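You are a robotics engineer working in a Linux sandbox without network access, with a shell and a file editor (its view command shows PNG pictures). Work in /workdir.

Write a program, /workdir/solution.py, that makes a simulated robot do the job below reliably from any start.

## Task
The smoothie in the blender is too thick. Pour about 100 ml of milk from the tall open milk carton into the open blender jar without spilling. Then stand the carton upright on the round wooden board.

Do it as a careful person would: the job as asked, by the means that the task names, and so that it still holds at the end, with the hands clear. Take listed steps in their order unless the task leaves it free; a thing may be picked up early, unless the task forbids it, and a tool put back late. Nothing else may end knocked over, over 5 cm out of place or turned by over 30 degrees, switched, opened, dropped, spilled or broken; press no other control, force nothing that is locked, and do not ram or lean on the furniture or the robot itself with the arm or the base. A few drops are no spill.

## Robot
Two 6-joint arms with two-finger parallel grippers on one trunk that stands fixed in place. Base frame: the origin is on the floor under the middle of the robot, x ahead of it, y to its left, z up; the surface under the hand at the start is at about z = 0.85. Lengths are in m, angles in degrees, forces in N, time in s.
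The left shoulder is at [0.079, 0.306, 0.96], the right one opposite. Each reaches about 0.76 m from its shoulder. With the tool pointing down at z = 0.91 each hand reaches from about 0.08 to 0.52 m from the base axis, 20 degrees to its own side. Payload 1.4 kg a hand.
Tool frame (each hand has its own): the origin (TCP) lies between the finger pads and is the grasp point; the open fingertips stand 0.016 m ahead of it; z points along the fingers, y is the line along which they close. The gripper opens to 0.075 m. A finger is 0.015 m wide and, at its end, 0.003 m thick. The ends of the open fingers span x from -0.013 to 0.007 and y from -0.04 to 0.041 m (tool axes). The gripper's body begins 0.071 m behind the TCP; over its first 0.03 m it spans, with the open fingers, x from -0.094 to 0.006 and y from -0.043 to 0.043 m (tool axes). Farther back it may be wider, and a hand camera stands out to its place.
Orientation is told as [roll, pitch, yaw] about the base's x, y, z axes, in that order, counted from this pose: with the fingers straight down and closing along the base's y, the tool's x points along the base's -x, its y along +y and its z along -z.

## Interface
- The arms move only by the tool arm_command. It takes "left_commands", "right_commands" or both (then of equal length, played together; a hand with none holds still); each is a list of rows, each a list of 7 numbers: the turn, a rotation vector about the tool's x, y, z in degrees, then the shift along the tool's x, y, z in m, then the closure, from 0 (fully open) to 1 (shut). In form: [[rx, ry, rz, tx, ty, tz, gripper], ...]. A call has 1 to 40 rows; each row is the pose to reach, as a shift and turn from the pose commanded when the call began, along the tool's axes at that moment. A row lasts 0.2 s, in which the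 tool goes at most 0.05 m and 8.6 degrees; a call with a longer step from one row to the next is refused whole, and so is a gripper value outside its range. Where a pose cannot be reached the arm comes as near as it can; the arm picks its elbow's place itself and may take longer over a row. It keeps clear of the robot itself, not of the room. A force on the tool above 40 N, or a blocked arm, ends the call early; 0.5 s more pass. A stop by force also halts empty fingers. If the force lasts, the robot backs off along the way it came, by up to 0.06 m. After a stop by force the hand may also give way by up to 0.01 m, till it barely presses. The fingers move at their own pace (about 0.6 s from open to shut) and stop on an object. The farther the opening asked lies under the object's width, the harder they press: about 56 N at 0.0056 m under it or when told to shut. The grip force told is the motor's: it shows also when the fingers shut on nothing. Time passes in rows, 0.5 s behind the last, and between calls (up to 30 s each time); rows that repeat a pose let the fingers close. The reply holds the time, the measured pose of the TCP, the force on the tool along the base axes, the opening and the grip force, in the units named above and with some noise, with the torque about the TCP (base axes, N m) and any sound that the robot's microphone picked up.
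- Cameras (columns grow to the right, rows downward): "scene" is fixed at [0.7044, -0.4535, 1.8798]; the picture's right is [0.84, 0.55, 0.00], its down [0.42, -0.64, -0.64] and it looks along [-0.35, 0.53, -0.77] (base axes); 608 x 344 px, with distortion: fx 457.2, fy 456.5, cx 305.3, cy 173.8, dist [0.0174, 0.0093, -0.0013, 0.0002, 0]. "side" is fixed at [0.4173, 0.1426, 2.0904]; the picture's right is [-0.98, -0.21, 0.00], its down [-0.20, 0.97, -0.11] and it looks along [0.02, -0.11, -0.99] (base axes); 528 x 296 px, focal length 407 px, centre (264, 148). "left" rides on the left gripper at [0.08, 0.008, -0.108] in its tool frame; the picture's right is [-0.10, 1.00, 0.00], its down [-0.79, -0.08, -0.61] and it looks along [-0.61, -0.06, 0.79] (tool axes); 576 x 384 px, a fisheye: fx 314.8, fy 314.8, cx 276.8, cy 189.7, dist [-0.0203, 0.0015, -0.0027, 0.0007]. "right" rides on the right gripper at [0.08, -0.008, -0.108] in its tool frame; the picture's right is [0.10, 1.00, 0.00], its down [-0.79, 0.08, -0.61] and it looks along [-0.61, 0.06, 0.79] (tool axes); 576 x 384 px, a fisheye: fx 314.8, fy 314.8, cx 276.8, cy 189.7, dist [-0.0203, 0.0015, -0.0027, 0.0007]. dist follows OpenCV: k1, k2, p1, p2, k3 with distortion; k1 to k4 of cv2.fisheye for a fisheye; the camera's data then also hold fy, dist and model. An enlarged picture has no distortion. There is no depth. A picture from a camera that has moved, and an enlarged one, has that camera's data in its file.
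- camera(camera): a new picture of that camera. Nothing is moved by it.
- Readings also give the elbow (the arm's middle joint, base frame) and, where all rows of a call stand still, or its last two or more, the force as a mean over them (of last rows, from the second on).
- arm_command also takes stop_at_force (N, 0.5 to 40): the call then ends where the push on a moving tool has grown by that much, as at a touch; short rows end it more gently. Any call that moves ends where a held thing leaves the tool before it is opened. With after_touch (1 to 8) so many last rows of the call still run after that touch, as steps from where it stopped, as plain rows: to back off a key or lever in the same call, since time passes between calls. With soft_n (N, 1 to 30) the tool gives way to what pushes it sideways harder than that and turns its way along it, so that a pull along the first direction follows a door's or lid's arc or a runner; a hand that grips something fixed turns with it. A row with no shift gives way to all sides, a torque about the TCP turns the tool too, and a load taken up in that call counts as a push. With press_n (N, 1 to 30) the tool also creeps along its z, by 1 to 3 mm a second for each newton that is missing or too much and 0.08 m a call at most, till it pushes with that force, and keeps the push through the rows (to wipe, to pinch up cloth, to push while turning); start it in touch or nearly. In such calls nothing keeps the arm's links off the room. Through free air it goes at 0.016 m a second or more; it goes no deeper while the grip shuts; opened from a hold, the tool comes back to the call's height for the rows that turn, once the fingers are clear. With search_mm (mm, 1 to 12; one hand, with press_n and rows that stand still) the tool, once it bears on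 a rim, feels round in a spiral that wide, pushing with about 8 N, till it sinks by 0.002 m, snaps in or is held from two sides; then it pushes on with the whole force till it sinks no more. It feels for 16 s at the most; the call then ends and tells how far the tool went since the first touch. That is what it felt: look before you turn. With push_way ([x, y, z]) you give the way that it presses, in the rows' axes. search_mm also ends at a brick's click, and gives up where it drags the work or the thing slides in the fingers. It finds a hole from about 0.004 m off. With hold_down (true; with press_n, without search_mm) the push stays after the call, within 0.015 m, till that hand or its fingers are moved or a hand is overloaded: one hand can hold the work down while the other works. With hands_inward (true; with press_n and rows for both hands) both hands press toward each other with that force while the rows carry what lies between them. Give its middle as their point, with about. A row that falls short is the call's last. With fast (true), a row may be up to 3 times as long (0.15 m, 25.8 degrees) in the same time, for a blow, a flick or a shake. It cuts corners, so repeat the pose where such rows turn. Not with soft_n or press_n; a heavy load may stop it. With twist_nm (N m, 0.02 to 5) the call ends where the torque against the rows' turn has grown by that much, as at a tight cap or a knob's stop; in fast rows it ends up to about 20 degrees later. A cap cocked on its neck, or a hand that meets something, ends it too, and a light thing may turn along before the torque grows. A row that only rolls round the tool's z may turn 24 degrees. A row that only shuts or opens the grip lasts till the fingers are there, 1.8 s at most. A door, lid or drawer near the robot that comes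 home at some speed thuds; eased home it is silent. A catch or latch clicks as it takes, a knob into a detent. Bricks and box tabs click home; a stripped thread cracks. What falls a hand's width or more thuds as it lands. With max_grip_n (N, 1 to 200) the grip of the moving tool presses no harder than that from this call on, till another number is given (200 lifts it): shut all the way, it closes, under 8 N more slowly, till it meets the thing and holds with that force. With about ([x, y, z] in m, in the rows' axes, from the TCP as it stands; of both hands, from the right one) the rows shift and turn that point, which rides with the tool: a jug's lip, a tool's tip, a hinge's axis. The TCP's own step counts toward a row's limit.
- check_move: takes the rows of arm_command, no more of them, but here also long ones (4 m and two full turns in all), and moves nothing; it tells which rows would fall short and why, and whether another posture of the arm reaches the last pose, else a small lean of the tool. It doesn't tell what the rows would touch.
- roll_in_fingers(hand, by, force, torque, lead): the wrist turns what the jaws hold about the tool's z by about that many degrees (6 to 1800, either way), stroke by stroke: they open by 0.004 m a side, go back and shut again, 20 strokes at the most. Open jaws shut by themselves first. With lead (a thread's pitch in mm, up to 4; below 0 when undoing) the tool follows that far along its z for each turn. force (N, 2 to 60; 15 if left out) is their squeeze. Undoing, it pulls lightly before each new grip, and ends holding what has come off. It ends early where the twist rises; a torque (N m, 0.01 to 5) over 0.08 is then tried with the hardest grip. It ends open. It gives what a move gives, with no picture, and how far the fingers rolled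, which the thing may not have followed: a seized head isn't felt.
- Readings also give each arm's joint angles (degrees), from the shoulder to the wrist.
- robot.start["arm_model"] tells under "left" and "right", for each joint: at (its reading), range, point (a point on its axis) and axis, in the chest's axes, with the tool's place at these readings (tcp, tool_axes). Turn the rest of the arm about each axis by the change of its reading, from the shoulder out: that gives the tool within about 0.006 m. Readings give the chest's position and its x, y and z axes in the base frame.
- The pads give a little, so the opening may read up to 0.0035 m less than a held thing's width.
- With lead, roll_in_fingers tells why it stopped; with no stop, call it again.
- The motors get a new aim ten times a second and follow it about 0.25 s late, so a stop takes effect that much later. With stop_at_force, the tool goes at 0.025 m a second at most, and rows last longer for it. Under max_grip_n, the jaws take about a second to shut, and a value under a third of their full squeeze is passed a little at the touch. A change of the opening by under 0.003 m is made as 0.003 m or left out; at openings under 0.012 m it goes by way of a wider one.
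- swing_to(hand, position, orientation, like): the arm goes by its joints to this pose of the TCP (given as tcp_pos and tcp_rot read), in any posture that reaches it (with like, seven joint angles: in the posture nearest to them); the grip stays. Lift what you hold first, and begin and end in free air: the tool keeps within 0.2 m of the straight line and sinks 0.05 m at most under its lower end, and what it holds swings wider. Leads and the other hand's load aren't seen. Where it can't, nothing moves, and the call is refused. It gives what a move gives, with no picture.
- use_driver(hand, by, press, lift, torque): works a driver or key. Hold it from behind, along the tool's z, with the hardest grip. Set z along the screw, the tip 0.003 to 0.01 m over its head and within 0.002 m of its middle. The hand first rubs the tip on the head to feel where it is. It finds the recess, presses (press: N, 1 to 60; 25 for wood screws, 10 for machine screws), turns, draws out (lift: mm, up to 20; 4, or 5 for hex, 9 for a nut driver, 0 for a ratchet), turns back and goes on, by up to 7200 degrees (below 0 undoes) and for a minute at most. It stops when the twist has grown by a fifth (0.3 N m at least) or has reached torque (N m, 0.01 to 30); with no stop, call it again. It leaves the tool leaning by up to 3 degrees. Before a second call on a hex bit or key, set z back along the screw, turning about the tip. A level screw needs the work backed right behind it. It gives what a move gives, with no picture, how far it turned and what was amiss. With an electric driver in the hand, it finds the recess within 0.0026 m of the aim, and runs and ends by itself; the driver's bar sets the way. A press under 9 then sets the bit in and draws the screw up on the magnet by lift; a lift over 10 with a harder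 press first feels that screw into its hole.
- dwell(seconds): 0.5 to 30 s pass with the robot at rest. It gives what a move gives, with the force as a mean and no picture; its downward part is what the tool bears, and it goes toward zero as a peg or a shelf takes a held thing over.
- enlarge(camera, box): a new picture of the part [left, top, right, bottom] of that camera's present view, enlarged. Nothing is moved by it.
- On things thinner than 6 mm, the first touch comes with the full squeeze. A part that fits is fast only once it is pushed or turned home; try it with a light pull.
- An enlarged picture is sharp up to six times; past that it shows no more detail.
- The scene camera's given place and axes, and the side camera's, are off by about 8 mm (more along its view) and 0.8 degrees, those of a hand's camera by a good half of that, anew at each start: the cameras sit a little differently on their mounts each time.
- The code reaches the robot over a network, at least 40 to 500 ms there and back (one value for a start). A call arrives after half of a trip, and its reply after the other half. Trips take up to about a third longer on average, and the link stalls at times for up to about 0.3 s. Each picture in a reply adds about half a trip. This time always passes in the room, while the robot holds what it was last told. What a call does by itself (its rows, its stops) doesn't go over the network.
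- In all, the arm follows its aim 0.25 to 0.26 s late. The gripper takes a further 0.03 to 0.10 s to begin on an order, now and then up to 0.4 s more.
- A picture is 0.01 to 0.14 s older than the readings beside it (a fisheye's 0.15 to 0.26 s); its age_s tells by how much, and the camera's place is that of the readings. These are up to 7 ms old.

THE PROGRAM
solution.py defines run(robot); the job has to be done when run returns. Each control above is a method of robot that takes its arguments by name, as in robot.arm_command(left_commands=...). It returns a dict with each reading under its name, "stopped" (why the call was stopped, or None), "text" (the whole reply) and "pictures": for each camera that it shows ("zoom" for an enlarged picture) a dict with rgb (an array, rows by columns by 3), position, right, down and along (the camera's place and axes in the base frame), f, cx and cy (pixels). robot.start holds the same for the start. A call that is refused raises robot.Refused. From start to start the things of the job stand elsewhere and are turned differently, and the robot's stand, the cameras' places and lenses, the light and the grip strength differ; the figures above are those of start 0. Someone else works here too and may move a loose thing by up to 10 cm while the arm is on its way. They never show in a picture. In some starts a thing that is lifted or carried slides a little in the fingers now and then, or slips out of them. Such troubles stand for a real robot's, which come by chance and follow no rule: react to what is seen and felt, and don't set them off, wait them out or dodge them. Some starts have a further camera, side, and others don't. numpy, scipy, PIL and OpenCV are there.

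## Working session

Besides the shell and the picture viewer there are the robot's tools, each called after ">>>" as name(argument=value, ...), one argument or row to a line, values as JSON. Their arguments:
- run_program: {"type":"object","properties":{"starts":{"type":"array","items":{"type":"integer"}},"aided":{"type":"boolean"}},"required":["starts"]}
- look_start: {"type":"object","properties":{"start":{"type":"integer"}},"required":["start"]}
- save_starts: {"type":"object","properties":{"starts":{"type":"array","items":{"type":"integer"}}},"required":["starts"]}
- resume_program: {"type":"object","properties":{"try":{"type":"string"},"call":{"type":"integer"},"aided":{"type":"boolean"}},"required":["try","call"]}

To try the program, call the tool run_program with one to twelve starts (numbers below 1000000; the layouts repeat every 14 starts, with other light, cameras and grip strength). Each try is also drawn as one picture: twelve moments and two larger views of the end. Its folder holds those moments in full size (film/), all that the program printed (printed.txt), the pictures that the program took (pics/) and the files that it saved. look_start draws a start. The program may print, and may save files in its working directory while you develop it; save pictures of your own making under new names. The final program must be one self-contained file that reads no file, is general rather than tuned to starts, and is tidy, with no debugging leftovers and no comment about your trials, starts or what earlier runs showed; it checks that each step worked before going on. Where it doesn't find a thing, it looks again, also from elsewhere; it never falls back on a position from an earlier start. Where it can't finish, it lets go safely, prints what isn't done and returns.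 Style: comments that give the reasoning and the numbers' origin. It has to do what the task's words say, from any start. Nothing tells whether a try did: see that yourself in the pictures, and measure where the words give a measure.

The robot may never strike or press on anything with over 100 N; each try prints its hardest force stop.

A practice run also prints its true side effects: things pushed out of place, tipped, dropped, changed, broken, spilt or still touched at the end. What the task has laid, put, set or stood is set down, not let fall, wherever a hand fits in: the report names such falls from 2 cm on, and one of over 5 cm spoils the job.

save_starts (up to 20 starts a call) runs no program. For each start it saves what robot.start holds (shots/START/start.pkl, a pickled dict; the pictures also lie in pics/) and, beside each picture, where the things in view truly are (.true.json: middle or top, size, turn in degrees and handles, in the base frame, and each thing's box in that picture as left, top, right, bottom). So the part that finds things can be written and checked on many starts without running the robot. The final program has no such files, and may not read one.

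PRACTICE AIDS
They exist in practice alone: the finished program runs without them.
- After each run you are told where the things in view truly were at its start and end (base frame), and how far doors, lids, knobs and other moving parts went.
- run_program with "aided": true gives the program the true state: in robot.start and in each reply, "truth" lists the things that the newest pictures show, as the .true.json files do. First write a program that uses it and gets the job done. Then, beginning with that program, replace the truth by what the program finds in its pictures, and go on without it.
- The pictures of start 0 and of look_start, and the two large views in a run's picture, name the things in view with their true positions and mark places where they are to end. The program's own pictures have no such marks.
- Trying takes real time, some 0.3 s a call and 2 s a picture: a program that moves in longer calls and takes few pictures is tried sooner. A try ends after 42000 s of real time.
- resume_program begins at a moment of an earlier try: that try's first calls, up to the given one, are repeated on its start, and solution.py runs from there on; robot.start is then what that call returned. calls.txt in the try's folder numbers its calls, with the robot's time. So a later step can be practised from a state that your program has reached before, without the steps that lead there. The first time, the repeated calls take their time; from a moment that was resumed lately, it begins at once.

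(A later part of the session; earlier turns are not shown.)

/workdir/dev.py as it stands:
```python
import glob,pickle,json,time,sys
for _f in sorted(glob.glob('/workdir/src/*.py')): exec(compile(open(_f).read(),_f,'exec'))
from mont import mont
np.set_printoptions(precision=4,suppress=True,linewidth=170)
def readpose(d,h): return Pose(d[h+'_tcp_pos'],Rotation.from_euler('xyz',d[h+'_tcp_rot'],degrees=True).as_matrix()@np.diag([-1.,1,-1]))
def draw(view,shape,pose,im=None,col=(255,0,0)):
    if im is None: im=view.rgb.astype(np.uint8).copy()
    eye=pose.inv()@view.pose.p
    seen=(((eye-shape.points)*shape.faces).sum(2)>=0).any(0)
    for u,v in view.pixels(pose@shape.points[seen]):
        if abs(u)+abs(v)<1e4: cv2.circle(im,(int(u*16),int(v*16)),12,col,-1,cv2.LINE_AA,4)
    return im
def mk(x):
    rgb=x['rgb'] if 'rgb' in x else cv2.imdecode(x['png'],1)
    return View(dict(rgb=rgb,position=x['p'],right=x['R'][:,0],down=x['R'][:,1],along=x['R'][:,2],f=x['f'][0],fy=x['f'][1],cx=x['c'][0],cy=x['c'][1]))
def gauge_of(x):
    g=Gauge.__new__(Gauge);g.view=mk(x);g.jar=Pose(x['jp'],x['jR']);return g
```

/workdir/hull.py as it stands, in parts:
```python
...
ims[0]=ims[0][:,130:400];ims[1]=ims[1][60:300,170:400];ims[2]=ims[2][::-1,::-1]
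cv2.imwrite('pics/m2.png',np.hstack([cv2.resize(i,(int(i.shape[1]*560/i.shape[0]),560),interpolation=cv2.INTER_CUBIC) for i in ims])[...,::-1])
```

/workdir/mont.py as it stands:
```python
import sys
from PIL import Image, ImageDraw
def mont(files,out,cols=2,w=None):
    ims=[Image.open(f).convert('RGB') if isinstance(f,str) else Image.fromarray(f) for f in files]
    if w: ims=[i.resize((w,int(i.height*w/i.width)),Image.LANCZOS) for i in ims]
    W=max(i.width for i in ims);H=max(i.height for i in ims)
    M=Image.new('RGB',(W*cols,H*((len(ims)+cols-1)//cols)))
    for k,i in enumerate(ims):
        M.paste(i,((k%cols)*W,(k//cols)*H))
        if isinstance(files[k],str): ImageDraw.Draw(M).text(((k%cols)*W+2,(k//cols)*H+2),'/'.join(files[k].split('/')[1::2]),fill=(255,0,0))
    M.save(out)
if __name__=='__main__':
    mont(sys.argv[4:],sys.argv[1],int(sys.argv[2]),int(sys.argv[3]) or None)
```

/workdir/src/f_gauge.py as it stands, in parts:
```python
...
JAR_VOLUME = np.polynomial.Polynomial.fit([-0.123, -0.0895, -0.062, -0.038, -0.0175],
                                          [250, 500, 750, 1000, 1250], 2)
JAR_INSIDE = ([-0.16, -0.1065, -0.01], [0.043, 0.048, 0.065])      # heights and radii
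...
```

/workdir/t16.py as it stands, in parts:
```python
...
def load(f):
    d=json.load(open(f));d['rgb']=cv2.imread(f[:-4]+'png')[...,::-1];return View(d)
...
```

>>> run_program(
  starts=[1400,2801,4202,5603,7004,8405,9806,11207,12608,14009,15410,16811],
)

```text
start 1400: the program ran to its end; ended at 145 s after 117 calls; force stops 0; side effects: none; picture: runs/027_start1400/film.png
truly, at the start (base frame, m): milk carton middle [0.37, -0.18, 0.966], turned 84.0 degrees; blender jar middle [0.637, 0.07, 1.068], turned -90.0 degrees; round wooden board middle [0.376, 0.189, 0.865], turned -84.0 degrees; tall glass middle [0.59, 0.48, 0.918], turned -90.0 degrees; plastic milk jug middle [0.611, 0.355, 0.925], turned 120.0 degrees; blender cord middle [0.648, -0.482, 0.863]; top drawer middle [0.508, 0.65, 0.728], slid to 0.0 (shut 0.0, open 0.475); spoon middle [0.62, 0.58, 0.859], turned 4.0 degrees; tall glass middle [0.71, 0.45, 0.918], turned -90.0 degrees; blender speed dial middle [0.567, 0.021, 0.89], turned to 0.0 degrees (shut 0.0, open 100.0); second drawer middle [0.508, 0.65, 0.596], slid to 0.0 (shut 0.0, open 0.475); tall glass middle [0.78, 0.355, 0.918], turned -90.0 degrees; microwave door middle [0.801, -0.331, 0.984], turned to 0.0 degrees (shut 0.0, open 100.0); kitchen scale tare button middle [0.577, 0.781, 0.869], slid to -0.0 (shut 0.0, open 0.002); blender base middle [0.638, 0.069, 0.919], turned -90.0 degrees
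truly, at the end (base frame, m): milk carton middle [0.365, 0.209, 0.996], turned 144.0 degrees; blender jar middle [0.637, 0.07, 1.068], turned -90.0 degrees; round wooden board middle [0.376, 0.189, 0.865], turned -84.0 degrees
truly, parts that move: top drawer slides from 0 (shut) to 475 (open) mm: 0 at the start, 0 to 0 on the way, 0 at the end; blender speed dial turns from 0 (shut) to 100 (open) degrees: 0 at the start, 0 to 0 on the way, 0 at the end; second drawer slides from 0 (shut) to 475 (open) mm: 0 at the start, 0 to 0 on the way, 0 at the end; microwave door turns from 0 (shut) to 100 (open) degrees: 0 at the start, 0 to 0 on the way, 0 at the end; kitchen scale tare button slides from 0 (shut) to 2 (open) mm: -0 at the start, -0 to -0 on the way, -0 at the end; microwave power dial turns from 0 (shut) to 180 (open) degrees: 180 at the start, 180 to 180 on the way, 180 at the end; pulse button slides from 0 (shut) to 3 (open) mm: -0 at the start, -0 to -0 on the way, -0 at the end; food processor dial turns from 0 (shut) to 60 (open) degrees: 0 at the start, 0 to 0 on the way, 0 at the end
About 105 ml of milk went into the jar.

start 2801: the program ran to its end; ended at 151 s after 112 calls; force stops 0; side effects: none; picture: runs/027_start2801/film.png
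truly, at the start (base frame, m): milk carton middle [0.413, -0.188, 0.966], turned 89.0 degrees; blender jar middle [0.637, -0.03, 1.068], turned -90.0 degrees; round wooden board middle [0.373, 0.257, 0.865], turned -83.0 degrees; blender speed dial middle [0.567, -0.079, 0.89], turned to 0.0 degrees (shut 0.0, open 100.0); tall glass middle [0.59, 0.38, 0.918], turned -90.0 degrees; top drawer middle [0.508, 0.55, 0.728], slid to 0.0 (shut 0.0, open 0.475); kitchen scale tare button middle [0.577, 0.681, 0.869], slid to -0.0 (shut 0.0, open 0.002); plastic milk jug middle [0.611, 0.255, 0.925], turned 120.0 degrees; blender base middle [0.638, -0.031, 0.919], turned -90.0 degrees
truly, at the end (base frame, m): milk carton middle [0.39, 0.275, 0.996], turned 149.0 degrees; blender jar middle [0.638, -0.03, 1.068], turned -90.0 degrees; round wooden board middle [0.373, 0.257, 0.865], turned -83.0 degrees; tall glass middle [0.59, 0.38, 0.918], turned -90.0 degrees
truly, parts that move: blender speed dial turns from 0 (shut) to 100 (open) degrees: 0 at the start, 0 to 0 on the way, 0 at the end; top drawer slides from 0 (shut) to 475 (open) mm: 0 at the start, 0 to 0 on the way, 0 at the end; kitchen scale tare button slides from 0 (shut) to 2 (open) mm: -0 at the start, -0 to -0 on the way, -0 at the end; microwave door turns from 0 (shut) to 100 (open) degrees: 0 at the start, 0 to 0 on the way, 0 at the end; pulse button slides from 0 (shut) to 3 (open) mm: -0 at the start, -0 to -0 on the way, -0 at the end; food processor dial turns from 0 (shut) to 60 (open) degrees: 0 at the start, 0 to 0 on the way, 0 at the end; microwave turntable turns from 0 (shut) to 90 (open) degrees: 0 at the start, 0 to 0 on the way, 0 at the end; microwave power dial turns from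 0 (shut) to 180 (open) degrees: 180 at the start, 180 to 180 on the way, 180 at the end
About 99 ml of milk went into the jar.

start 4202: the program ran to its end; ended at 148 s after 126 calls; force stops 0; side effects: none; picture: runs/027_start4202/film.png
truly, at the start (base frame, m): milk carton middle [0.483, -0.265, 0.966], turned 37.0 degrees; blender jar middle [0.637, -0.03, 1.068], turned -90.0 degrees; round wooden board middle [0.41, 0.15, 0.865], turned -90.0 degrees; tall glass middle [0.59, 0.38, 0.918], turned -90.0 degrees; plastic milk jug middle [0.611, 0.255, 0.925], turned 120.0 degrees; blender cord middle [0.648, -0.582, 0.863]; top drawer middle [0.508, 0.55, 0.728], slid to 0.0 (shut 0.0, open 0.475); blender speed dial middle [0.567, -0.079, 0.89], turned to 0.0 degrees (shut 0.0, open 100.0); spoon middle [0.62, 0.48, 0.859], turned 4.0 degrees; tall glass middle [0.71, 0.35, 0.918], turned -90.0 degrees; right cupboard door middle [0.309, -0.349, 0.481], turned to 0.0 degrees (shut 0.0, open 108.0); second drawer middle [0.508, 0.55, 0.596], slid to 0.0 (shut 0.0, open 0.475); microwave door middle [0.801, -0.431, 0.984], turned to 0.0 degrees (shut 0.0, open 100.0)
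truly, at the end (base frame, m): milk carton middle [0.407, 0.163, 0.996], turned 51.0 degrees; blender jar middle [0.638, -0.03, 1.068], turned -90.0 degrees; round wooden board middle [0.41, 0.15, 0.865], turned -90.0 degrees; tall glass middle [0.59, 0.38, 0.918], turned -90.0 degrees
truly, parts that move: top drawer slides from 0 (shut) to 475 (open) mm: 0 at the start, 0 to 0 on the way, 0 at the end; blender speed dial turns from 0 (shut) to 100 (open) degrees: 0 at the start, 0 to 0 on the way, 0 at the end; right cupboard door turns from 0 (shut) to 108 (open) degrees: 0 at the start, 0 to 0 on the way, 0 at the end; second drawer slides from 0 (shut) to 475 (open) mm: 0 at the start, 0 to 0 on the way, 0 at the end; microwave door turns from 0 (shut) to 100 (open) degrees: 0 at the start, 0 to 0 on the way, 0 at the end; pulse button slides from 0 (shut) to 3 (open) mm: -0 at the start, -0 to -0 on the way, -0 at the end; food processor dial turns from 0 (shut) to 60 (open) degrees: 0 at the start, 0 to 0 on the way, 0 at the end; microwave turntable turns from 0 (shut) to 90 (open) degrees: 0 at the start, 0 to 0 on the way, 0 at the end
About 108 ml of milk went into the jar.

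start 5603: the program ran to its end; ended at 173 s after 118 calls; force stops 0; side effects: none; picture: runs/027_start5603/film.png
truly, at the start (base frame, m): milk carton middle [0.481, -0.245, 0.966], turned -123.0 degrees; blender jar middle [0.637, -0.03, 1.068], turned -90.0 degrees; round wooden board middle [0.377, 0.151, 0.865], turned 91.0 degrees; tall glass middle [0.59, 0.38, 0.918], turned -90.0 degrees; spoon middle [0.62, 0.48, 0.859], turned 4.0 degrees; plastic milk jug middle [0.611, 0.255, 0.925], turned 120.0 degrees; tall glass middle [0.71, 0.35, 0.918], turned -90.0 degrees; kitchen scale tare button middle [0.577, 0.681, 0.869], slid to -0.0 (shut 0.0, open 0.002); blender speed dial middle [0.567, -0.079, 0.89], turned to 0.0 degrees (shut 0.0, open 100.0); second drawer middle [0.508, 0.55, 0.596], slid to 0.0 (shut 0.0, open 0.475); right cupboard door middle [0.309, -0.349, 0.481], turned to 0.0 degrees (shut 0.0, open 108.0); frozen banana chunk middle [0.785, 0.534, 0.865], turned -15.0 degrees; blender base middle [0.638, -0.031, 0.919], turned -90.0 degrees; tall glass middle [0.78, 0.255, 0.918], turned -90.0 degrees; frozen banana chunk middle [0.804, 0.499, 0.868], turned -140.0 degrees; kitchen scale middle [0.66, 0.74, 0.859], turned -87.0 degrees
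truly, at the end (base frame, m): milk carton middle [0.387, 0.166, 0.996], turned -38.0 degrees; blender jar middle [0.637, -0.03, 1.068], turned -90.0 degrees; round wooden board middle [0.377, 0.151, 0.865], turned 90.0 degrees; tall glass middle [0.59, 0.38, 0.918], turned -90.0 degrees
truly, parts that move: kitchen scale tare button slides from 0 (shut) to 2 (open) mm: -0 at the start, -0 to -0 on the way, -0 at the end; blender speed dial turns from 0 (shut) to 100 (open) degrees: 0 at the start, 0 to 0 on the way, 0 at the end; second drawer slides from 0 (shut) to 475 (open) mm: 0 at the start, 0 to 0 on the way, 0 at the end; right cupboard door turns from 0 (shut) to 108 (open) degrees: 0 at the start, 0 to 0 on the way, 0 at the end; microwave door turns from 0 (shut) to 100 (open) degrees: 0 at the start, 0 to 0 on the way, 0 at the end; pulse button slides from 0 (shut) to 3 (open) mm: -0 at the start, -0 to -0 on the way, -0 at the end; food processor dial turns from 0 (shut) to 60 (open) degrees: 0 at the start, 0 to 0 on the way, 0 at the end
About 97 ml of milk went into the jar.

start 7004: the program ran to its end; ended at 178 s after 121 calls; force stops 0; side effects: none; picture: runs/027_start7004/film.png
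truly, at the start (base frame, m): milk carton middle [0.369, -0.202, 0.966], turned 4.0 degrees; blender jar middle [0.637, 0.02, 1.068], turned -90.0 degrees; round wooden board middle [0.41, 0.2, 0.865], turned -90.0 degrees; tall glass middle [0.59, 0.43, 0.918], turned -90.0 degrees; plastic milk jug middle [0.611, 0.305, 0.925], turned 120.0 degrees; top drawer middle [0.508, 0.6, 0.728], slid to 0.0 (shut 0.0, open 0.475); spoon middle [0.62, 0.53, 0.859], turned 4.0 degrees; blender speed dial middle [0.567, -0.029, 0.89], turned to 0.0 degrees (shut 0.0, open 100.0); tall glass middle [0.71, 0.4, 0.918], turned -90.0 degrees; blender cord middle [0.648, -0.532, 0.863]; second drawer middle [0.508, 0.6, 0.596], slid to 0.0 (shut 0.0, open 0.475); kitchen scale tare button middle [0.577, 0.731, 0.869], slid to -0.0 (shut 0.0, open 0.002); blender base middle [0.638, 0.019, 0.919], turned -90.0 degrees; tall glass middle [0.78, 0.305, 0.918], turned -90.0 degrees; right cupboard door middle [0.309, -0.299, 0.481], turned to 0.0 degrees (shut 0.0, open 108.0); microwave door middle [0.801, -0.381, 0.984], turned to 0.0 degrees (shut 0.0, open 100.0)
truly, at the end (base frame, m): milk carton middle [0.398, 0.186, 0.996], turned 56.0 degrees; blender jar middle [0.637, 0.02, 1.068], turned -90.0 degrees; round wooden board middle [0.41, 0.2, 0.865], turned -90.0 degrees; tall glass middle [0.59, 0.43, 0.918], turned -90.0 degrees
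truly, parts that move: top drawer slides from 0 (shut) to 475 (open) mm: 0 at the start, 0 to 0 on the way, 0 at the end; blender speed dial turns from 0 (shut) to 100 (open) degrees: 0 at the start, 0 to 0 on the way, 0 at the end; second drawer slides from 0 (shut) to 475 (open) mm: 0 at the start, 0 to 0 on the way, 0 at the end; kitchen scale tare button slides from 0 (shut) to 2 (open) mm: -0 at the start, -0 to -0 on the way, -0 at the end; right cupboard door turns from 0 (shut) to 108 (open) degrees: 0 at the start, 0 to 0 on the way, 0 at the end; microwave door turns from 0 (shut) to 100 (open) degrees: 0 at the start, 0 to 0 on the way, 0 at the end; pulse button slides from 0 (shut) to 3 (open) mm: -0 at the start, -0 to -0 on the way, -0 at the end; food processor dial turns from 0 (shut) to 60 (open) degrees: 0 at the start, 0 to 0 on the way, 0 at the end
About 97 ml of milk went into the jar.

start 8405: the program ran to its end; ended at 157 s after 112 calls; force stops 0; side effects: none; picture: runs/027_start8405/film.png
truly, at the start (base frame, m): milk carton middle [0.481, -0.135, 0.966], turned -130.0 degrees; blender jar middle [0.637, -0.03, 1.068], turned -90.0 degrees; round wooden board middle [0.41, 0.15, 0.865], turned -90.0 degrees; blender speed dial middle [0.567, -0.079, 0.89], turned to 0.0 degrees (shut 0.0, open 100.0); tall glass middle [0.59, 0.38, 0.918], turned -90.0 degrees; plastic milk jug middle [0.611, 0.255, 0.925], turned 120.0 degrees; top drawer middle [0.508, 0.55, 0.728], slid to 0.0 (shut 0.0, open 0.475); blender base middle [0.638, -0.031, 0.919], turned -90.0 degrees; blender cord middle [0.648, -0.582, 0.863]; spoon middle [0.62, 0.48, 0.859], turned 4.0 degrees; tall glass middle [0.71, 0.35, 0.918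], turned -90.0 degrees; right cupboard door middle [0.309, -0.349, 0.481], turned to 0.0 degrees (shut 0.0, open 108.0); second drawer middle [0.508, 0.55, 0.596], slid to 0.0 (shut 0.0, open 0.475); microwave door middle [0.801, -0.431, 0.984], turned to 0.0 degrees (shut 0.0, open 100.0)
truly, at the end (base frame, m): milk carton middle [0.414, 0.136, 0.996], turned -126.0 degrees; blender jar middle [0.637, -0.03, 1.068], turned -90.0 degrees; round wooden board middle [0.41, 0.15, 0.865], turned -90.0 degrees; tall glass middle [0.59, 0.38, 0.918], turned -90.0 degrees
truly, parts that move: blender speed dial turns from 0 (shut) to 100 (open) degrees: 0 at the start, 0 to 0 on the way, 0 at the end; top drawer slides from 0 (shut) to 475 (open) mm: 0 at the start, 0 to 0 on the way, 0 at the end; right cupboard door turns from 0 (shut) to 108 (open) degrees: 0 at the start, 0 to 0 on the way, 0 at the end; second drawer slides from 0 (shut) to 475 (open) mm: 0 at the start, 0 to 0 on the way, 0 at the end; microwave door turns from 0 (shut) to 100 (open) degrees: 0 at the start, 0 to 0 on the way, 0 at the end; pulse button slides from 0 (shut) to 3 (open) mm: -0 at the start, -0 to -0 on the way, -0 at the end; food processor dial turns from 0 (shut) to 60 (open) degrees: 0 at the start, 0 to 0 on the way, 0 at the end; microwave turntable turns from 0 (shut) to 90 (open) degrees: 0 at the start, 0 to 0 on the way, 0 at the end
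About 93 ml of milk went into the jar.

start 9806: the program ran to its end; ended at 154 s after 109 calls; force stops 0; side effects: none; picture: runs/027_start9806/film.png
truly, at the start (base frame, m): milk carton middle [0.505, -0.264, 0.966], turned -113.0 degrees; blender jar middle [0.637, 0.02, 1.068], turned -90.0 degrees; round wooden board middle [0.41, 0.2, 0.865], turned -90.0 degrees; tall glass middle [0.59, 0.43, 0.918], turned -90.0 degrees; plastic milk jug middle [0.611, 0.305, 0.925], turned 120.0 degrees; top drawer middle [0.508, 0.6, 0.728], slid to 0.0 (shut 0.0, open 0.475); spoon middle [0.62, 0.53, 0.859], turned 4.0 degrees; tall glass middle [0.71, 0.4, 0.918], turned -90.0 degrees; second drawer middle [0.508, 0.6, 0.596], slid to 0.0 (shut 0.0, open 0.475); blender speed dial middle [0.567, -0.029, 0.89], turned to 0.0 degrees (shut 0.0, open 100.0); kitchen scale tare button middle [0.577, 0.731, 0.869], slid to -0.0 (shut 0.0, open 0.002); right cupboard door middle [0.309, -0.299, 0.481], turned to 0.0 degrees (shut 0.0, open 108.0); tall glass middle [0.78, 0.305, 0.918], turned -90.0 degrees; blender cord middle [0.648, -0.532, 0.863]; frozen banana chunk middle [0.785, 0.584, 0.865], turned -15.0 degrees; frozen banana chunk middle [0.804, 0.549, 0.868], turned -140.0 degrees
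truly, at the end (base frame, m): milk carton middle [0.381, 0.198, 0.996], turned -36.0 degrees; blender jar middle [0.637, 0.02, 1.068], turned -90.0 degrees; round wooden board middle [0.41, 0.2, 0.865], turned -90.0 degrees; tall glass middle [0.59, 0.43, 0.918], turned -90.0 degrees
truly, parts that move: top drawer slides from 0 (shut) to 475 (open) mm: 0 at the start, 0 to 0 on the way, 0 at the end; second drawer slides from 0 (shut) to 475 (open) mm: 0 at the start, 0 to 0 on the way, 0 at the end; blender speed dial turns from 0 (shut) to 100 (open) degrees: 0 at the start, 0 to 0 on the way, 0 at the end; kitchen scale tare button slides from 0 (shut) to 2 (open) mm: -0 at the start, -0 to -0 on the way, -0 at the end; right cupboard door turns from 0 (shut) to 108 (open) degrees: 0 at the start, 0 to 0 on the way, 0 at the end; microwave door turns from 0 (shut) to 100 (open) degrees: 0 at the start, 0 to 0 on the way, 0 at the end; microwave timer dial turns from 0 (shut) to 300 (open) degrees: 0 at the start, 0 to 0 on the way, 0 at the end; microwave power dial turns from 0 (shut) to 180 (open) degrees: 180 at the start, 180 to 180 on the way, 180 at the end
About 105 ml of milk went into the jar.

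start 11207: the program ran to its end; ended at 147 s after 108 calls; force stops 0; side effects: none; picture: runs/027_start11207/film.png
truly, at the start (base frame, m): milk carton middle [0.396, -0.162, 0.966], turned 85.0 degrees; blender jar middle [0.637, 0.07, 1.068], turned -90.0 degrees; round wooden board middle [0.41, 0.25, 0.865], turned -90.0 degrees; blender cord middle [0.648, -0.482, 0.863]; tall glass middle [0.59, 0.48, 0.918], turned -90.0 degrees; plastic milk jug middle [0.611, 0.355, 0.925], turned 120.0 degrees; blender speed dial middle [0.567, 0.021, 0.89], turned to 0.0 degrees (shut 0.0, open 100.0); top drawer middle [0.508, 0.65, 0.728], slid to 0.0 (shut 0.0, open 0.475); spoon middle [0.62, 0.58, 0.859], turned 4.0 degrees; microwave door middle [0.801, -0.331, 0.984], turned to 0.0 degrees (shut 0.0, open 100.0); right cupboard door middle [0.309, -0.249, 0.481], turned to 0.0 degrees (shut 0.0, open 108.0); tall glass middle [0.71, 0.45, 0.918], turned -90.0 degrees; blender base middle [0.638, 0.069, 0.919], turned -90.0 degrees
truly, at the end (base frame, m): milk carton middle [0.402, 0.219, 0.996], turned 149.0 degrees; blender jar middle [0.637, 0.07, 1.068], turned -90.0 degrees; round wooden board middle [0.41, 0.25, 0.865], turned -90.0 degrees
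truly, parts that move: blender speed dial turns from 0 (shut) to 100 (open) degrees: 0 at the start, 0 to 0 on the way, 0 at the end; top drawer slides from 0 (shut) to 475 (open) mm: 0 at the start, 0 to 0 on the way, 0 at the end; microwave door turns from 0 (shut) to 100 (open) degrees: 0 at the start, 0 to 0 on the way, 0 at the end; right cupboard door turns from 0 (shut) to 108 (open) degrees: 0 at the start, 0 to 0 on the way, 0 at the end; microwave power dial turns from 0 (shut) to 180 (open) degrees: 180 at the start, 180 to 180 on the way, 180 at the end; microwave timer dial turns from 0 (shut) to 300 (open) degrees: 0 at the start, 0 to 0 on the way, 0 at the end; pulse button slides from 0 (shut) to 3 (open) mm: -0 at the start, -0 to -0 on the way, -0 at the end; food processor dial turns from 0 (shut) to 60 (open) degrees: 0 at the start, 0 to 0 on the way, 0 at the end
About 105 ml of milk went into the jar.

start 12608: the program ran to its end; ended at 212 s after 172 calls; force stops 0; side effects: none; picture: runs/027_start12608/film.png
truly, at the start (base frame, m): milk carton middle [0.424, -0.218, 0.966], turned -112.0 degrees; blender jar middle [0.687, -0.08, 1.068], turned -90.0 degrees; round wooden board middle [0.432, 0.184, 0.865], turned 178.0 degrees; blender speed dial middle [0.617, -0.129, 0.89], turned to 0.0 degrees (shut 0.0, open 100.0); blender base middle [0.688, -0.081, 0.919], turned -90.0 degrees; tall glass middle [0.64, 0.33, 0.918], turned -90.0 degrees; top drawer middle [0.558, 0.5, 0.728], slid to 0.0 (shut 0.0, open 0.475); plastic milk jug middle [0.661, 0.205, 0.925], turned 120.0 degrees; blender cord middle [0.698, -0.632, 0.863]; microwave door middle [0.851, -0.481, 0.984], turned to 0.0 degrees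 (shut 0.0, open 100.0); lid middle [0.87, -0.12, 0.855], turned -90.0 degrees; spoon middle [0.67, 0.43, 0.859], turned 4.0 degrees; second drawer middle [0.558, 0.5, 0.596], slid to 0.0 (shut 0.0, open 0.475); right cupboard door middle [0.359, -0.399, 0.481], turned to 0.0 degrees (shut 0.0, open 108.0)
truly, at the end (base frame, m): milk carton middle [0.431, 0.182, 0.996], turned -36.0 degrees; blender jar middle [0.688, -0.08, 1.068], turned -90.0 degrees; round wooden board middle [0.432, 0.184, 0.865], turned 178.0 degrees
truly, parts that move: blender speed dial turns from 0 (shut) to 100 (open) degrees: 0 at the start, 0 to 0 on the way, 0 at the end; top drawer slides from 0 (shut) to 475 (open) mm: 0 at the start, 0 to 0 on the way, 0 at the end; microwave door turns from 0 (shut) to 100 (open) degrees: 0 at the start, 0 to 0 on the way, 0 at the end; second drawer slides from 0 (shut) to 475 (open) mm: 0 at the start, 0 to 0 on the way, 0 at the end; right cupboard door turns from 0 (shut) to 108 (open) degrees: 0 at the start, 0 to 0 on the way, 0 at the end; microwave power dial turns from 0 (shut) to 180 (open) degrees: 180 at the start, 180 to 180 on the way, 180 at the end; microwave timer dial turns from 0 (shut) to 300 (open) degrees: 0 at the start, 0 to 0 on the way, 0 at the end; pulse button slides from 0 (shut) to 3 (open) mm: -0 at the start, -0 to -0 on the way, -0 at the end
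Trouble: the carton slides in the fingers instead of rising.
About 95 ml of milk went into the jar.

start 14009: the program ran to its end; ended at 153 s after 108 calls; force stops 0; side effects: none; picture: runs/027_start14009/film.png
truly, at the start (base frame, m): milk carton middle [0.455, -0.159, 0.966], turned 57.0 degrees; blender jar middle [0.687, -0.08, 1.068], turned -90.0 degrees; round wooden board middle [0.421, 0.049, 0.865], turned 176.0 degrees; tall glass middle [0.64, 0.33, 0.918], turned -90.0 degrees; blender speed dial middle [0.617, -0.129, 0.89], turned to 0.0 degrees (shut 0.0, open 100.0); plastic milk jug middle [0.661, 0.205, 0.925], turned 120.0 degrees; top drawer middle [0.558, 0.5, 0.728], slid to 0.0 (shut 0.0, open 0.475); spoon middle [0.67, 0.43, 0.859], turned 4.0 degrees; blender base middle [0.688, -0.081, 0.919], turned -90.0 degrees; tall glass middle [0.76, 0.3, 0.918], turned -90.0 degrees; second drawer middle [0.558, 0.5, 0.596], slid to 0.0 (shut 0.0, open 0.475); kitchen scale tare button middle [0.627, 0.631, 0.869], slid to -0.0 (shut 0.0, open 0.002); right cupboard door middle [0.359, -0.399, 0.481], turned to 0.0 degrees (shut 0.0, open 108.0); tall glass middle [0.83, 0.205, 0.918], turned -90.0 degrees; blender cord middle [0.698, -0.632, 0.863]
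truly, at the end (base frame, m): milk carton middle [0.436, 0.049, 0.996], turned 44.0 degrees; blender jar middle [0.688, -0.08, 1.068], turned -90.0 degrees; round wooden board middle [0.421, 0.049, 0.865], turned 176.0 degrees
truly, parts that move: blender speed dial turns from 0 (shut) to 100 (open) degrees: 0 at the start, 0 to 0 on the way, 0 at the end; top drawer slides from 0 (shut) to 475 (open) mm: 0 at the start, 0 to 0 on the way, 0 at the end; second drawer slides from 0 (shut) to 475 (open) mm: 0 at the start, 0 to 0 on the way, 0 at the end; kitchen scale tare button slides from 0 (shut) to 2 (open) mm: -0 at the start, -0 to -0 on the way, -0 at the end; right cupboard door turns from 0 (shut) to 108 (open) degrees: 0 at the start, 0 to 0 on the way, 0 at the end; microwave door turns from 0 (shut) to 100 (open) degrees: 0 at the start, 0 to 0 on the way, 0 at the end; pulse button slides from 0 (shut) to 3 (open) mm: -0 at the start, -0 to -0 on the way, -0 at the end; food processor dial turns from 0 (shut) to 60 (open) degrees: 0 at the start, 0 to 0 on the way, 0 at the end
About 91 ml of milk went into the jar.

start 15410: the program ran to its end; ended at 191 s after 117 calls; force stops 0; side effects: none; picture: runs/027_start15410/film.png
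truly, at the start (base frame, m): milk carton middle [0.496, -0.085, 0.966], turned 83.0 degrees; blender jar middle [0.637, -0.03, 1.068], turned -90.0 degrees; round wooden board middle [0.382, 0.195, 0.865], turned 92.0 degrees; tall glass middle [0.59, 0.38, 0.918], turned -90.0 degrees; top drawer middle [0.508, 0.55, 0.728], slid to 0.0 (shut 0.0, open 0.475); blender speed dial middle [0.567, -0.079, 0.89], turned to 0.0 degrees (shut 0.0, open 100.0); spoon middle [0.62, 0.48, 0.859], turned 4.0 degrees; plastic milk jug middle [0.611, 0.255, 0.925], turned 120.0 degrees; tall glass middle [0.71, 0.35, 0.918], turned -90.0 degrees; kitchen scale tare button middle [0.577, 0.681, 0.869], slid to -0.0 (shut 0.0, open 0.002); blender base middle [0.638, -0.031, 0.919], turned -90.0 degrees; blender cord middle [0.648, -0.582, 0.863]; right cupboard door middle [0.309, -0.349, 0.481], turned to 0.0 degrees (shut 0.0, open 108.0); frozen banana chunk middle [0.785, 0.534, 0.865], turned -15.0 degrees; tall glass middle [0.78, 0.255, 0.918], turned -90.0 degrees; frozen banana chunk middle [0.804, 0.499, 0.868], turned -140.0 degrees
truly, at the end (base frame, m): milk carton middle [0.385, 0.199, 0.996], turned 145.0 degrees; blender jar middle [0.638, -0.03, 1.068], turned -90.0 degrees; round wooden board middle [0.382, 0.195, 0.865], turned 92.0 degrees; tall glass middle [0.59, 0.38, 0.918], turned -90.0 degrees
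truly, parts that move: top drawer slides from 0 (shut) to 475 (open) mm: 0 at the start, 0 to 0 on the way, 0 at the end; blender speed dial turns from 0 (shut) to 100 (open) degrees: 0 at the start, 0 to 0 on the way, 0 at the end; kitchen scale tare button slides from 0 (shut) to 2 (open) mm: -0 at the start, -0 to -0 on the way, -0 at the end; right cupboard door turns from 0 (shut) to 108 (open) degrees: 0 at the start, 0 to 0 on the way, 0 at the end; microwave door turns from 0 (shut) to 100 (open) degrees: 0 at the start, 0 to 0 on the way, 0 at the end; pulse button slides from 0 (shut) to 3 (open) mm: -0 at the start, -0 to -0 on the way, -0 at the end; food processor dial turns from 0 (shut) to 60 (open) degrees: 0 at the start, 0 to 0 on the way, 0 at the end; microwave turntable turns from 0 (shut) to 90 (open) degrees: 0 at the start, 0 to 0 on the way, 0 at the end
About 96 ml of milk went into the jar.

start 16811: the program ran to its end; ended at 195 s after 149 calls; force stops 0; side effects: none; picture: runs/027_start16811/film.png
truly, at the start (base frame, m): milk carton middle [0.423, -0.085, 0.966], turned -175.0 degrees; blender jar middle [0.637, -0.03, 1.068], turned -90.0 degrees; round wooden board middle [0.37, 0.132, 0.865], turned -180.0 degrees; tall glass middle [0.59, 0.38, 0.918], turned -90.0 degrees; plastic milk jug middle [0.611, 0.255, 0.925], turned 120.0 degrees; blender speed dial middle [0.567, -0.079, 0.89], turned to 0.0 degrees (shut 0.0, open 100.0); spoon middle [0.62, 0.48, 0.859], turned 4.0 degrees; tall glass middle [0.71, 0.35, 0.918], turned -90.0 degrees; top drawer middle [0.508, 0.55, 0.728], slid to 0.0 (shut 0.0, open 0.475); blender base middle [0.638, -0.031, 0.919], turned -90.0 degrees; blender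 cord middle [0.648, -0.582, 0.863]; tall glass middle [0.78, 0.255, 0.918], turned -90.0 degrees; second drawer middle [0.508, 0.55, 0.596], slid to 0.0 (shut 0.0, open 0.475); right cupboard door middle [0.309, -0.349, 0.481], turned to 0.0 degrees (shut 0.0, open 108.0); kitchen scale tare button middle [0.577, 0.681, 0.869], slid to -0.0 (shut 0.0, open 0.002); microwave door middle [0.801, -0.431, 0.984], turned to 0.0 degrees (shut 0.0, open 100.0)
truly, at the end (base frame, m): milk carton middle [0.383, 0.161, 0.996], turned -124.0 degrees; blender jar middle [0.638, -0.03, 1.068], turned -90.0 degrees; round wooden board middle [0.37, 0.132, 0.865], turned -180.0 degrees; tall glass middle [0.59, 0.38, 0.918], turned -90.0 degrees
truly, parts that move: blender speed dial turns from 0 (shut) to 100 (open) degrees: 0 at the start, 0 to 0 on the way, 0 at the end; top drawer slides from 0 (shut) to 475 (open) mm: 0 at the start, 0 to 0 on the way, 0 at the end; second drawer slides from 0 (shut) to 475 (open) mm: 0 at the start, 0 to 0 on the way, 0 at the end; right cupboard door turns from 0 (shut) to 108 (open) degrees: 0 at the start, 0 to 0 on the way, 0 at the end; kitchen scale tare button slides from 0 (shut) to 2 (open) mm: -0 at the start, -0 to -0 on the way, -0 at the end; microwave door turns from 0 (shut) to 100 (open) degrees: 0 at the start, 0 to 0 on the way, 0 at the end; pulse button slides from 0 (shut) to 3 (open) mm: -0 at the start, -0 to -0 on the way, -0 at the end; food processor dial turns from 0 (shut) to 60 (open) degrees: 0 at the start, 0 to 0 on the way, 0 at the end
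Trouble: the carton slides in the fingers instead of rising.
About 105 ml of milk went into the jar.
```

```bash
cd /workdir && export OMP_NUM_THREADS=1; cat > chk.py <<'E'
exec(open('dev.py').read())
import re
rows=[]
for d in sorted(glob.glob(f'runs/{sys.argv[1]}*'),key=lambda s:int(s.split('start')[1])):
    zs=[f for f in sorted(glob.glob(d+'/pics/*zoom.json')) if json.load(open(f))['along'][1]<-0.5]
    ims=[]
    for f in (zs[1],zs[-1]):
        im=cv2.imread(f.replace('.json','.png'))[::-1,::-1][235:450,265:365];ims.append(np.ascontiguousarray(im))
    im=np.hstack(ims+[np.zeros((215,4,3),np.uint8)]);cv2.putText(im,d.split('start')[1],(2,12),0,.45,(0,0,255));rows.append(im)
while len(rows)%6:rows.append(rows[0]*0)
im=np.vstack([np.hstack(rows[i:i+6]) for i in range(0,len(rows),6)])
cv2.imwrite('pics/m2.png',cv2.resize(im,None,fx=1.45,fy=1.45,interpolation=cv2.INTER_CUBIC))
z=np.arange(-.13,-.08,1e-5);v=JAR_VOLUME(z);a,b=np.interp([352,452],v,z);m=(z>a)&(z<b)
print('rise mm',(b-a)*1e3,'geometric ml',(np.pi*np.interp(z[m],*JAR_INSIDE)**2).sum()*10)
E
python3 chk.py 027
```

```text
rise mm 13.088377179816938 geometric ml 98.19213629034917
```

View /workdir/pics/m2.png

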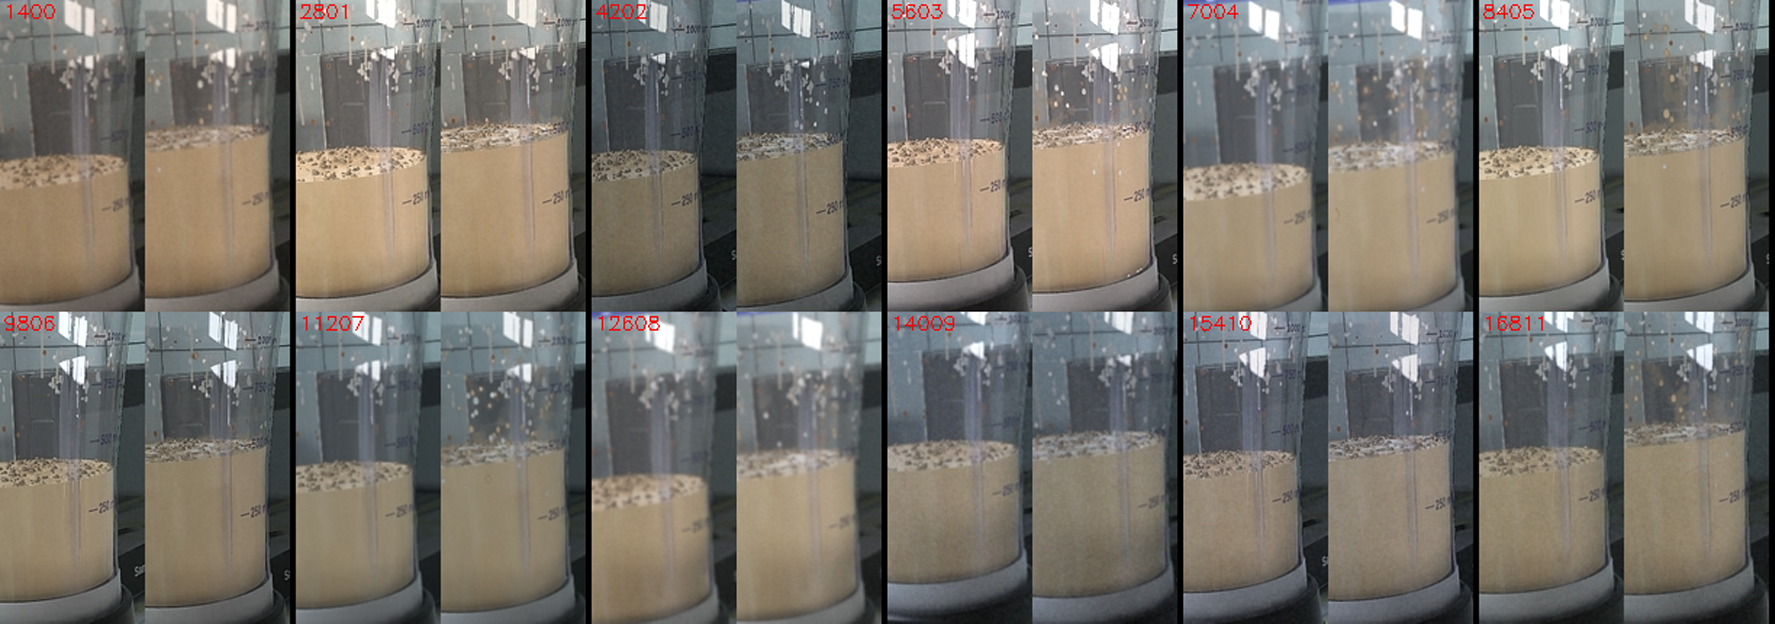

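```bash
cd /workdir && cmp solution.py final_v1.py && echo unchanged
```

```text
unchanged
```

>>> run_program(
  starts=[18212,19613,731905,482217,950034,266671],
)

```text
start 18212: the program ran to its end; ended at 166 s after 120 calls; force stops 0; side effects: none; picture: runs/028_start18212/film.png
truly, at the start (base frame, m): milk carton middle [0.447, -0.128, 0.966], turned -54.0 degrees; blender jar middle [0.637, -0.03, 1.068], turned -90.0 degrees; round wooden board middle [0.41, 0.15, 0.865], turned -90.0 degrees; blender speed dial middle [0.567, -0.079, 0.89], turned to 0.0 degrees (shut 0.0, open 100.0); tall glass middle [0.59, 0.38, 0.918], turned -90.0 degrees; plastic milk jug middle [0.611, 0.255, 0.925], turned 120.0 degrees; top drawer middle [0.508, 0.55, 0.728], slid to 0.0 (shut 0.0, open 0.475); blender base middle [0.638, -0.031, 0.919], turned -90.0 degrees; blender cord middle [0.648, -0.582, 0.863]; spoon middle [0.62, 0.48, 0.859], turned 4.0 degrees; tall glass middle [0.71, 0.35, 0.918], turned -90.0 degrees; right cupboard door middle [0.309, -0.349, 0.481], turned to 0.0 degrees (shut 0.0, open 108.0); second drawer middle [0.508, 0.55, 0.596], slid to 0.0 (shut 0.0, open 0.475); microwave door middle [0.801, -0.431, 0.984], turned to 0.0 degrees (shut 0.0, open 100.0)
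truly, at the end (base frame, m): milk carton middle [0.459, 0.158, 0.996], turned -38.0 degrees; blender jar middle [0.638, -0.03, 1.068], turned -90.0 degrees; round wooden board middle [0.41, 0.15, 0.865], turned -90.0 degrees; tall glass middle [0.59, 0.38, 0.918], turned -90.0 degrees
truly, parts that move: blender speed dial turns from 0 (shut) to 100 (open) degrees: 0 at the start, 0 to 0 on the way, 0 at the end; top drawer slides from 0 (shut) to 475 (open) mm: 0 at the start, 0 to 0 on the way, 0 at the end; right cupboard door turns from 0 (shut) to 108 (open) degrees: 0 at the start, 0 to 0 on the way, 0 at the end; second drawer slides from 0 (shut) to 475 (open) mm: 0 at the start, 0 to 0 on the way, 0 at the end; microwave door turns from 0 (shut) to 100 (open) degrees: 0 at the start, 0 to 0 on the way, 0 at the end; pulse button slides from 0 (shut) to 3 (open) mm: -0 at the start, -0 to -0 on the way, -0 at the end; food processor dial turns from 0 (shut) to 60 (open) degrees: 0 at the start, 0 to 0 on the way, 0 at the end; food processor drive coupling turns from 0 (shut) to 360 (open) degrees: -0 at the start, -0 to -0 on the way, -0 at the end
About 110 ml of milk went into the jar.

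start 19613: the program ran to its end; ended at 138 s after 121 calls; force stops 0; side effects: none; picture: runs/028_start19613/film.png
truly, at the start (base frame, m): milk carton middle [0.488, -0.224, 0.966], turned 157.0 degrees; blender jar middle [0.637, -0.03, 1.068], turned -90.0 degrees; round wooden board middle [0.377, 0.144, 0.865], turned 93.0 degrees; tall glass middle [0.59, 0.38, 0.918], turned -90.0 degrees; plastic milk jug middle [0.611, 0.255, 0.925], turned 120.0 degrees; blender speed dial middle [0.567, -0.079, 0.89], turned to 0.0 degrees (shut 0.0, open 100.0); top drawer middle [0.508, 0.55, 0.728], slid to 0.0 (shut 0.0, open 0.475); spoon middle [0.62, 0.48, 0.859], turned 4.0 degrees; right cupboard door middle [0.309, -0.349, 0.481], turned to 0.0 degrees (shut 0.0, open 108.0); tall glass middle [0.71, 0.35, 0.918], turned -90.0 degrees; blender base middle [0.638, -0.031, 0.919], turned -90.0 degrees; second drawer middle [0.508, 0.55, 0.596], slid to 0.0 (shut 0.0, open 0.475); blender cord middle [0.648, -0.582, 0.863]
truly, at the end (base frame, m): milk carton middle [0.351, 0.154, 0.996], turned -124.0 degrees; blender jar middle [0.638, -0.03, 1.068], turned -90.0 degrees; round wooden board middle [0.377, 0.144, 0.865], turned 93.0 degrees
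truly, parts that move: blender speed dial turns from 0 (shut) to 100 (open) degrees: 0 at the start, 0 to 0 on the way, 0 at the end; top drawer slides from 0 (shut) to 475 (open) mm: 0 at the start, 0 to 0 on the way, 0 at the end; right cupboard door turns from 0 (shut) to 108 (open) degrees: 0 at the start, 0 to 0 on the way, 0 at the end; second drawer slides from 0 (shut) to 475 (open) mm: 0 at the start, 0 to 0 on the way, 0 at the end; microwave door turns from 0 (shut) to 100 (open) degrees: 0 at the start, 0 to 0 on the way, 0 at the end; pulse button slides from 0 (shut) to 3 (open) mm: -0 at the start, -0 to -0 on the way, -0 at the end; food processor dial turns from 0 (shut) to 60 (open) degrees: 0 at the start, 0 to 0 on the way, 0 at the end
About 97 ml of milk went into the jar.

start 731905: the program ran to its end; ended at 160 s after 119 calls; force stops 0; side effects: none; picture: runs/028_start731905/film.png
truly, at the start (base frame, m): milk carton middle [0.488, -0.224, 0.966], turned 157.0 degrees; blender jar middle [0.637, -0.03, 1.068], turned -90.0 degrees; round wooden board middle [0.377, 0.144, 0.865], turned 93.0 degrees; tall glass middle [0.59, 0.38, 0.918], turned -90.0 degrees; plastic milk jug middle [0.611, 0.255, 0.925], turned 120.0 degrees; blender speed dial middle [0.567, -0.079, 0.89], turned to 0.0 degrees (shut 0.0, open 100.0); top drawer middle [0.508, 0.55, 0.728], slid to 0.0 (shut 0.0, open 0.475); spoon middle [0.62, 0.48, 0.859], turned 4.0 degrees; right cupboard door middle [0.309, -0.349, 0.481], turned to 0.0 degrees (shut 0.0, open 108.0); tall glass middle [0.71, 0.35, 0.918], turned -90.0 degrees; blender base middle [0.638, -0.031, 0.919], turned -90.0 degrees; second drawer middle [0.508, 0.55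, 0.596], slid to 0.0 (shut 0.0, open 0.475); blender cord middle [0.648, -0.582, 0.863]
truly, at the end (base frame, m): milk carton middle [0.364, 0.15, 0.996], turned -125.0 degrees; blender jar middle [0.637, -0.03, 1.068], turned -90.0 degrees; round wooden board middle [0.377, 0.144, 0.865], turned 93.0 degrees
truly, parts that move: blender speed dial turns from 0 (shut) to 100 (open) degrees: 0 at the start, 0 to 0 on the way, 0 at the end; top drawer slides from 0 (shut) to 475 (open) mm: 0 at the start, 0 to 0 on the way, 0 at the end; right cupboard door turns from 0 (shut) to 108 (open) degrees: 0 at the start, 0 to 0 on the way, 0 at the end; second drawer slides from 0 (shut) to 475 (open) mm: 0 at the start, 0 to 0 on the way, 0 at the end; microwave door turns from 0 (shut) to 100 (open) degrees: 0 at the start, 0 to 0 on the way, 0 at the end; pulse button slides from 0 (shut) to 3 (open) mm: -0 at the start, -0 to -0 on the way, -0 at the end; food processor dial turns from 0 (shut) to 60 (open) degrees: 0 at the start, 0 to 0 on the way, 0 at the end
About 99 ml of milk went into the jar.

start 482217: the program ran to its end; ended at 162 s after 116 calls; force stops 0; side effects: none; picture: runs/028_start482217/film.png
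truly, at the start (base frame, m): milk carton middle [0.413, -0.188, 0.966], turned 89.0 degrees; blender jar middle [0.637, -0.03, 1.068], turned -90.0 degrees; round wooden board middle [0.373, 0.257, 0.865], turned -83.0 degrees; blender speed dial middle [0.567, -0.079, 0.89], turned to 0.0 degrees (shut 0.0, open 100.0); tall glass middle [0.59, 0.38, 0.918], turned -90.0 degrees; top drawer middle [0.508, 0.55, 0.728], slid to 0.0 (shut 0.0, open 0.475); kitchen scale tare button middle [0.577, 0.681, 0.869], slid to -0.0 (shut 0.0, open 0.002); plastic milk jug middle [0.611, 0.255, 0.925], turned 120.0 degrees; blender base middle [0.638, -0.031, 0.919], turned -90.0 degrees
truly, at the end (base frame, m): milk carton middle [0.37, 0.279, 0.996], turned 151.0 degrees; blender jar middle [0.638, -0.03, 1.068], turned -90.0 degrees; round wooden board middle [0.373, 0.257, 0.865], turned -83.0 degrees; tall glass middle [0.59, 0.38, 0.918], turned -90.0 degrees
truly, parts that move: blender speed dial turns from 0 (shut) to 100 (open) degrees: 0 at the start, 0 to 0 on the way, 0 at the end; top drawer slides from 0 (shut) to 475 (open) mm: 0 at the start, 0 to 0 on the way, 0 at the end; kitchen scale tare button slides from 0 (shut) to 2 (open) mm: -0 at the start, -0 to -0 on the way, -0 at the end; microwave door turns from 0 (shut) to 100 (open) degrees: 0 at the start, 0 to 0 on the way, 0 at the end; pulse button slides from 0 (shut) to 3 (open) mm: -0 at the start, -0 to -0 on the way, -0 at the end; food processor dial turns from 0 (shut) to 60 (open) degrees: 0 at the start, 0 to 0 on the way, 0 at the end
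About 97 ml of milk went into the jar.

start 950034: the program ran to its end; ended at 162 s after 129 calls; force stops 0; side effects: none; picture: runs/028_start950034/film.png
truly, at the start (base frame, m): milk carton middle [0.424, -0.218, 0.966], turned -112.0 degrees; blender jar middle [0.687, -0.08, 1.068], turned -90.0 degrees; round wooden board middle [0.432, 0.184, 0.865], turned 178.0 degrees; blender speed dial middle [0.617, -0.129, 0.89], turned to 0.0 degrees (shut 0.0, open 100.0); blender base middle [0.688, -0.081, 0.919], turned -90.0 degrees; tall glass middle [0.64, 0.33, 0.918], turned -90.0 degrees; top drawer middle [0.558, 0.5, 0.728], slid to 0.0 (shut 0.0, open 0.475); plastic milk jug middle [0.661, 0.205, 0.925], turned 120.0 degrees; blender cord middle [0.698, -0.632, 0.863]; microwave door middle [0.851, -0.481, 0.984], turned to 0.0 degrees (shut 0.0, open 100.0); lid middle [0.87, -0.12, 0.855], turned -90.0 degrees; spoon middle [0.67, 0.43, 0.859], turned 4.0 degrees; second drawer middle [0.558, 0.5, 0.596], slid to 0.0 (shut 0.0, open 0.475); right cupboard door middle [0.359, -0.399, 0.481], turned to 0.0 degrees (shut 0.0, open 108.0)
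truly, at the end (base frame, m): milk carton middle [0.46, 0.196, 0.996], turned -38.0 degrees; blender jar middle [0.688, -0.08, 1.068], turned -90.0 degrees; round wooden board middle [0.432, 0.184, 0.865], turned 178.0 degrees
truly, parts that move: blender speed dial turns from 0 (shut) to 100 (open) degrees: 0 at the start, 0 to 0 on the way, 0 at the end; top drawer slides from 0 (shut) to 475 (open) mm: 0 at the start, 0 to 0 on the way, 0 at the end; microwave door turns from 0 (shut) to 100 (open) degrees: 0 at the start, 0 to 0 on the way, 0 at the end; second drawer slides from 0 (shut) to 475 (open) mm: 0 at the start, 0 to 0 on the way, 0 at the end; right cupboard door turns from 0 (shut) to 108 (open) degrees: 0 at the start, 0 to 0 on the way, 0 at the end; pulse button slides from 0 (shut) to 3 (open) mm: -0 at the start, -0 to -0 on the way, -0 at the end; food processor dial turns from 0 (shut) to 60 (open) degrees: 0 at the start, 0 to 0 on the way, 0 at the end; microwave turntable turns from 0 (shut) to 90 (open) degrees: 0 at the start, 0 to 0 on the way, 0 at the end
About 94 ml of milk went into the jar.

start 266671: the program ran to its end; ended at 272 s after 162 calls; force stops 0; side effects: none; picture: runs/028_start266671/film.png
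truly, at the start (base frame, m): milk carton middle [0.488, -0.224, 0.966], turned 157.0 degrees; blender jar middle [0.637, -0.03, 1.068], turned -90.0 degrees; round wooden board middle [0.377, 0.144, 0.865], turned 93.0 degrees; tall glass middle [0.59, 0.38, 0.918], turned -90.0 degrees; plastic milk jug middle [0.611, 0.255, 0.925], turned 120.0 degrees; blender speed dial middle [0.567, -0.079, 0.89], turned to 0.0 degrees (shut 0.0, open 100.0); top drawer middle [0.508, 0.55, 0.728], slid to 0.0 (shut 0.0, open 0.475); spoon middle [0.62, 0.48, 0.859], turned 4.0 degrees; right cupboard door middle [0.309, -0.349, 0.481], turned to 0.0 degrees (shut 0.0, open 108.0); tall glass middle [0.71, 0.35, 0.918], turned -90.0 degrees; blender base middle [0.638, -0.031, 0.919], turned -90.0 degrees; second drawer middle [0.508, 0.55, 0.596], slid to 0.0 (shut 0.0, open 0.475); blender cord middle [0.648, -0.582, 0.863]
truly, at the end (base frame, m): milk carton middle [0.488, -0.224, 0.966], turned 157.0 degrees; blender jar middle [0.637, -0.03, 1.068], turned -90.0 degrees; round wooden board middle [0.377, 0.144, 0.865], turned 93.0 degrees
truly, parts that move: blender speed dial turns from 0 (shut) to 100 (open) degrees: 0 at the start, 0 to 0 on the way, 0 at the end; top drawer slides from 0 (shut) to 475 (open) mm: 0 at the start, 0 to 0 on the way, 0 at the end; right cupboard door turns from 0 (shut) to 108 (open) degrees: 0 at the start, 0 to 0 on the way, 0 at the end; second drawer slides from 0 (shut) to 475 (open) mm: 0 at the start, 0 to 0 on the way, 0 at the end
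Trouble: no camera shows the jar standing.
Trouble: no camera shows the jar standing.
Trouble: no camera shows the jar standing.
Trouble: no camera shows the jar standing.
Trouble: no camera shows the jar standing.
Trouble: no camera shows the jar standing.
Trouble: no camera shows the jar standing.
Trouble: no camera shows the jar standing.
Trouble: no camera shows the jar standing.
Trouble: no camera shows the jar standing.
Trouble: no camera shows the jar standing.
Trouble: no camera shows the jar standing.
About 0 ml of milk went into the jar.
Not done: that isn't the 100 ml asked for.
Not done: the carton isn't seen to stand on the board.
```

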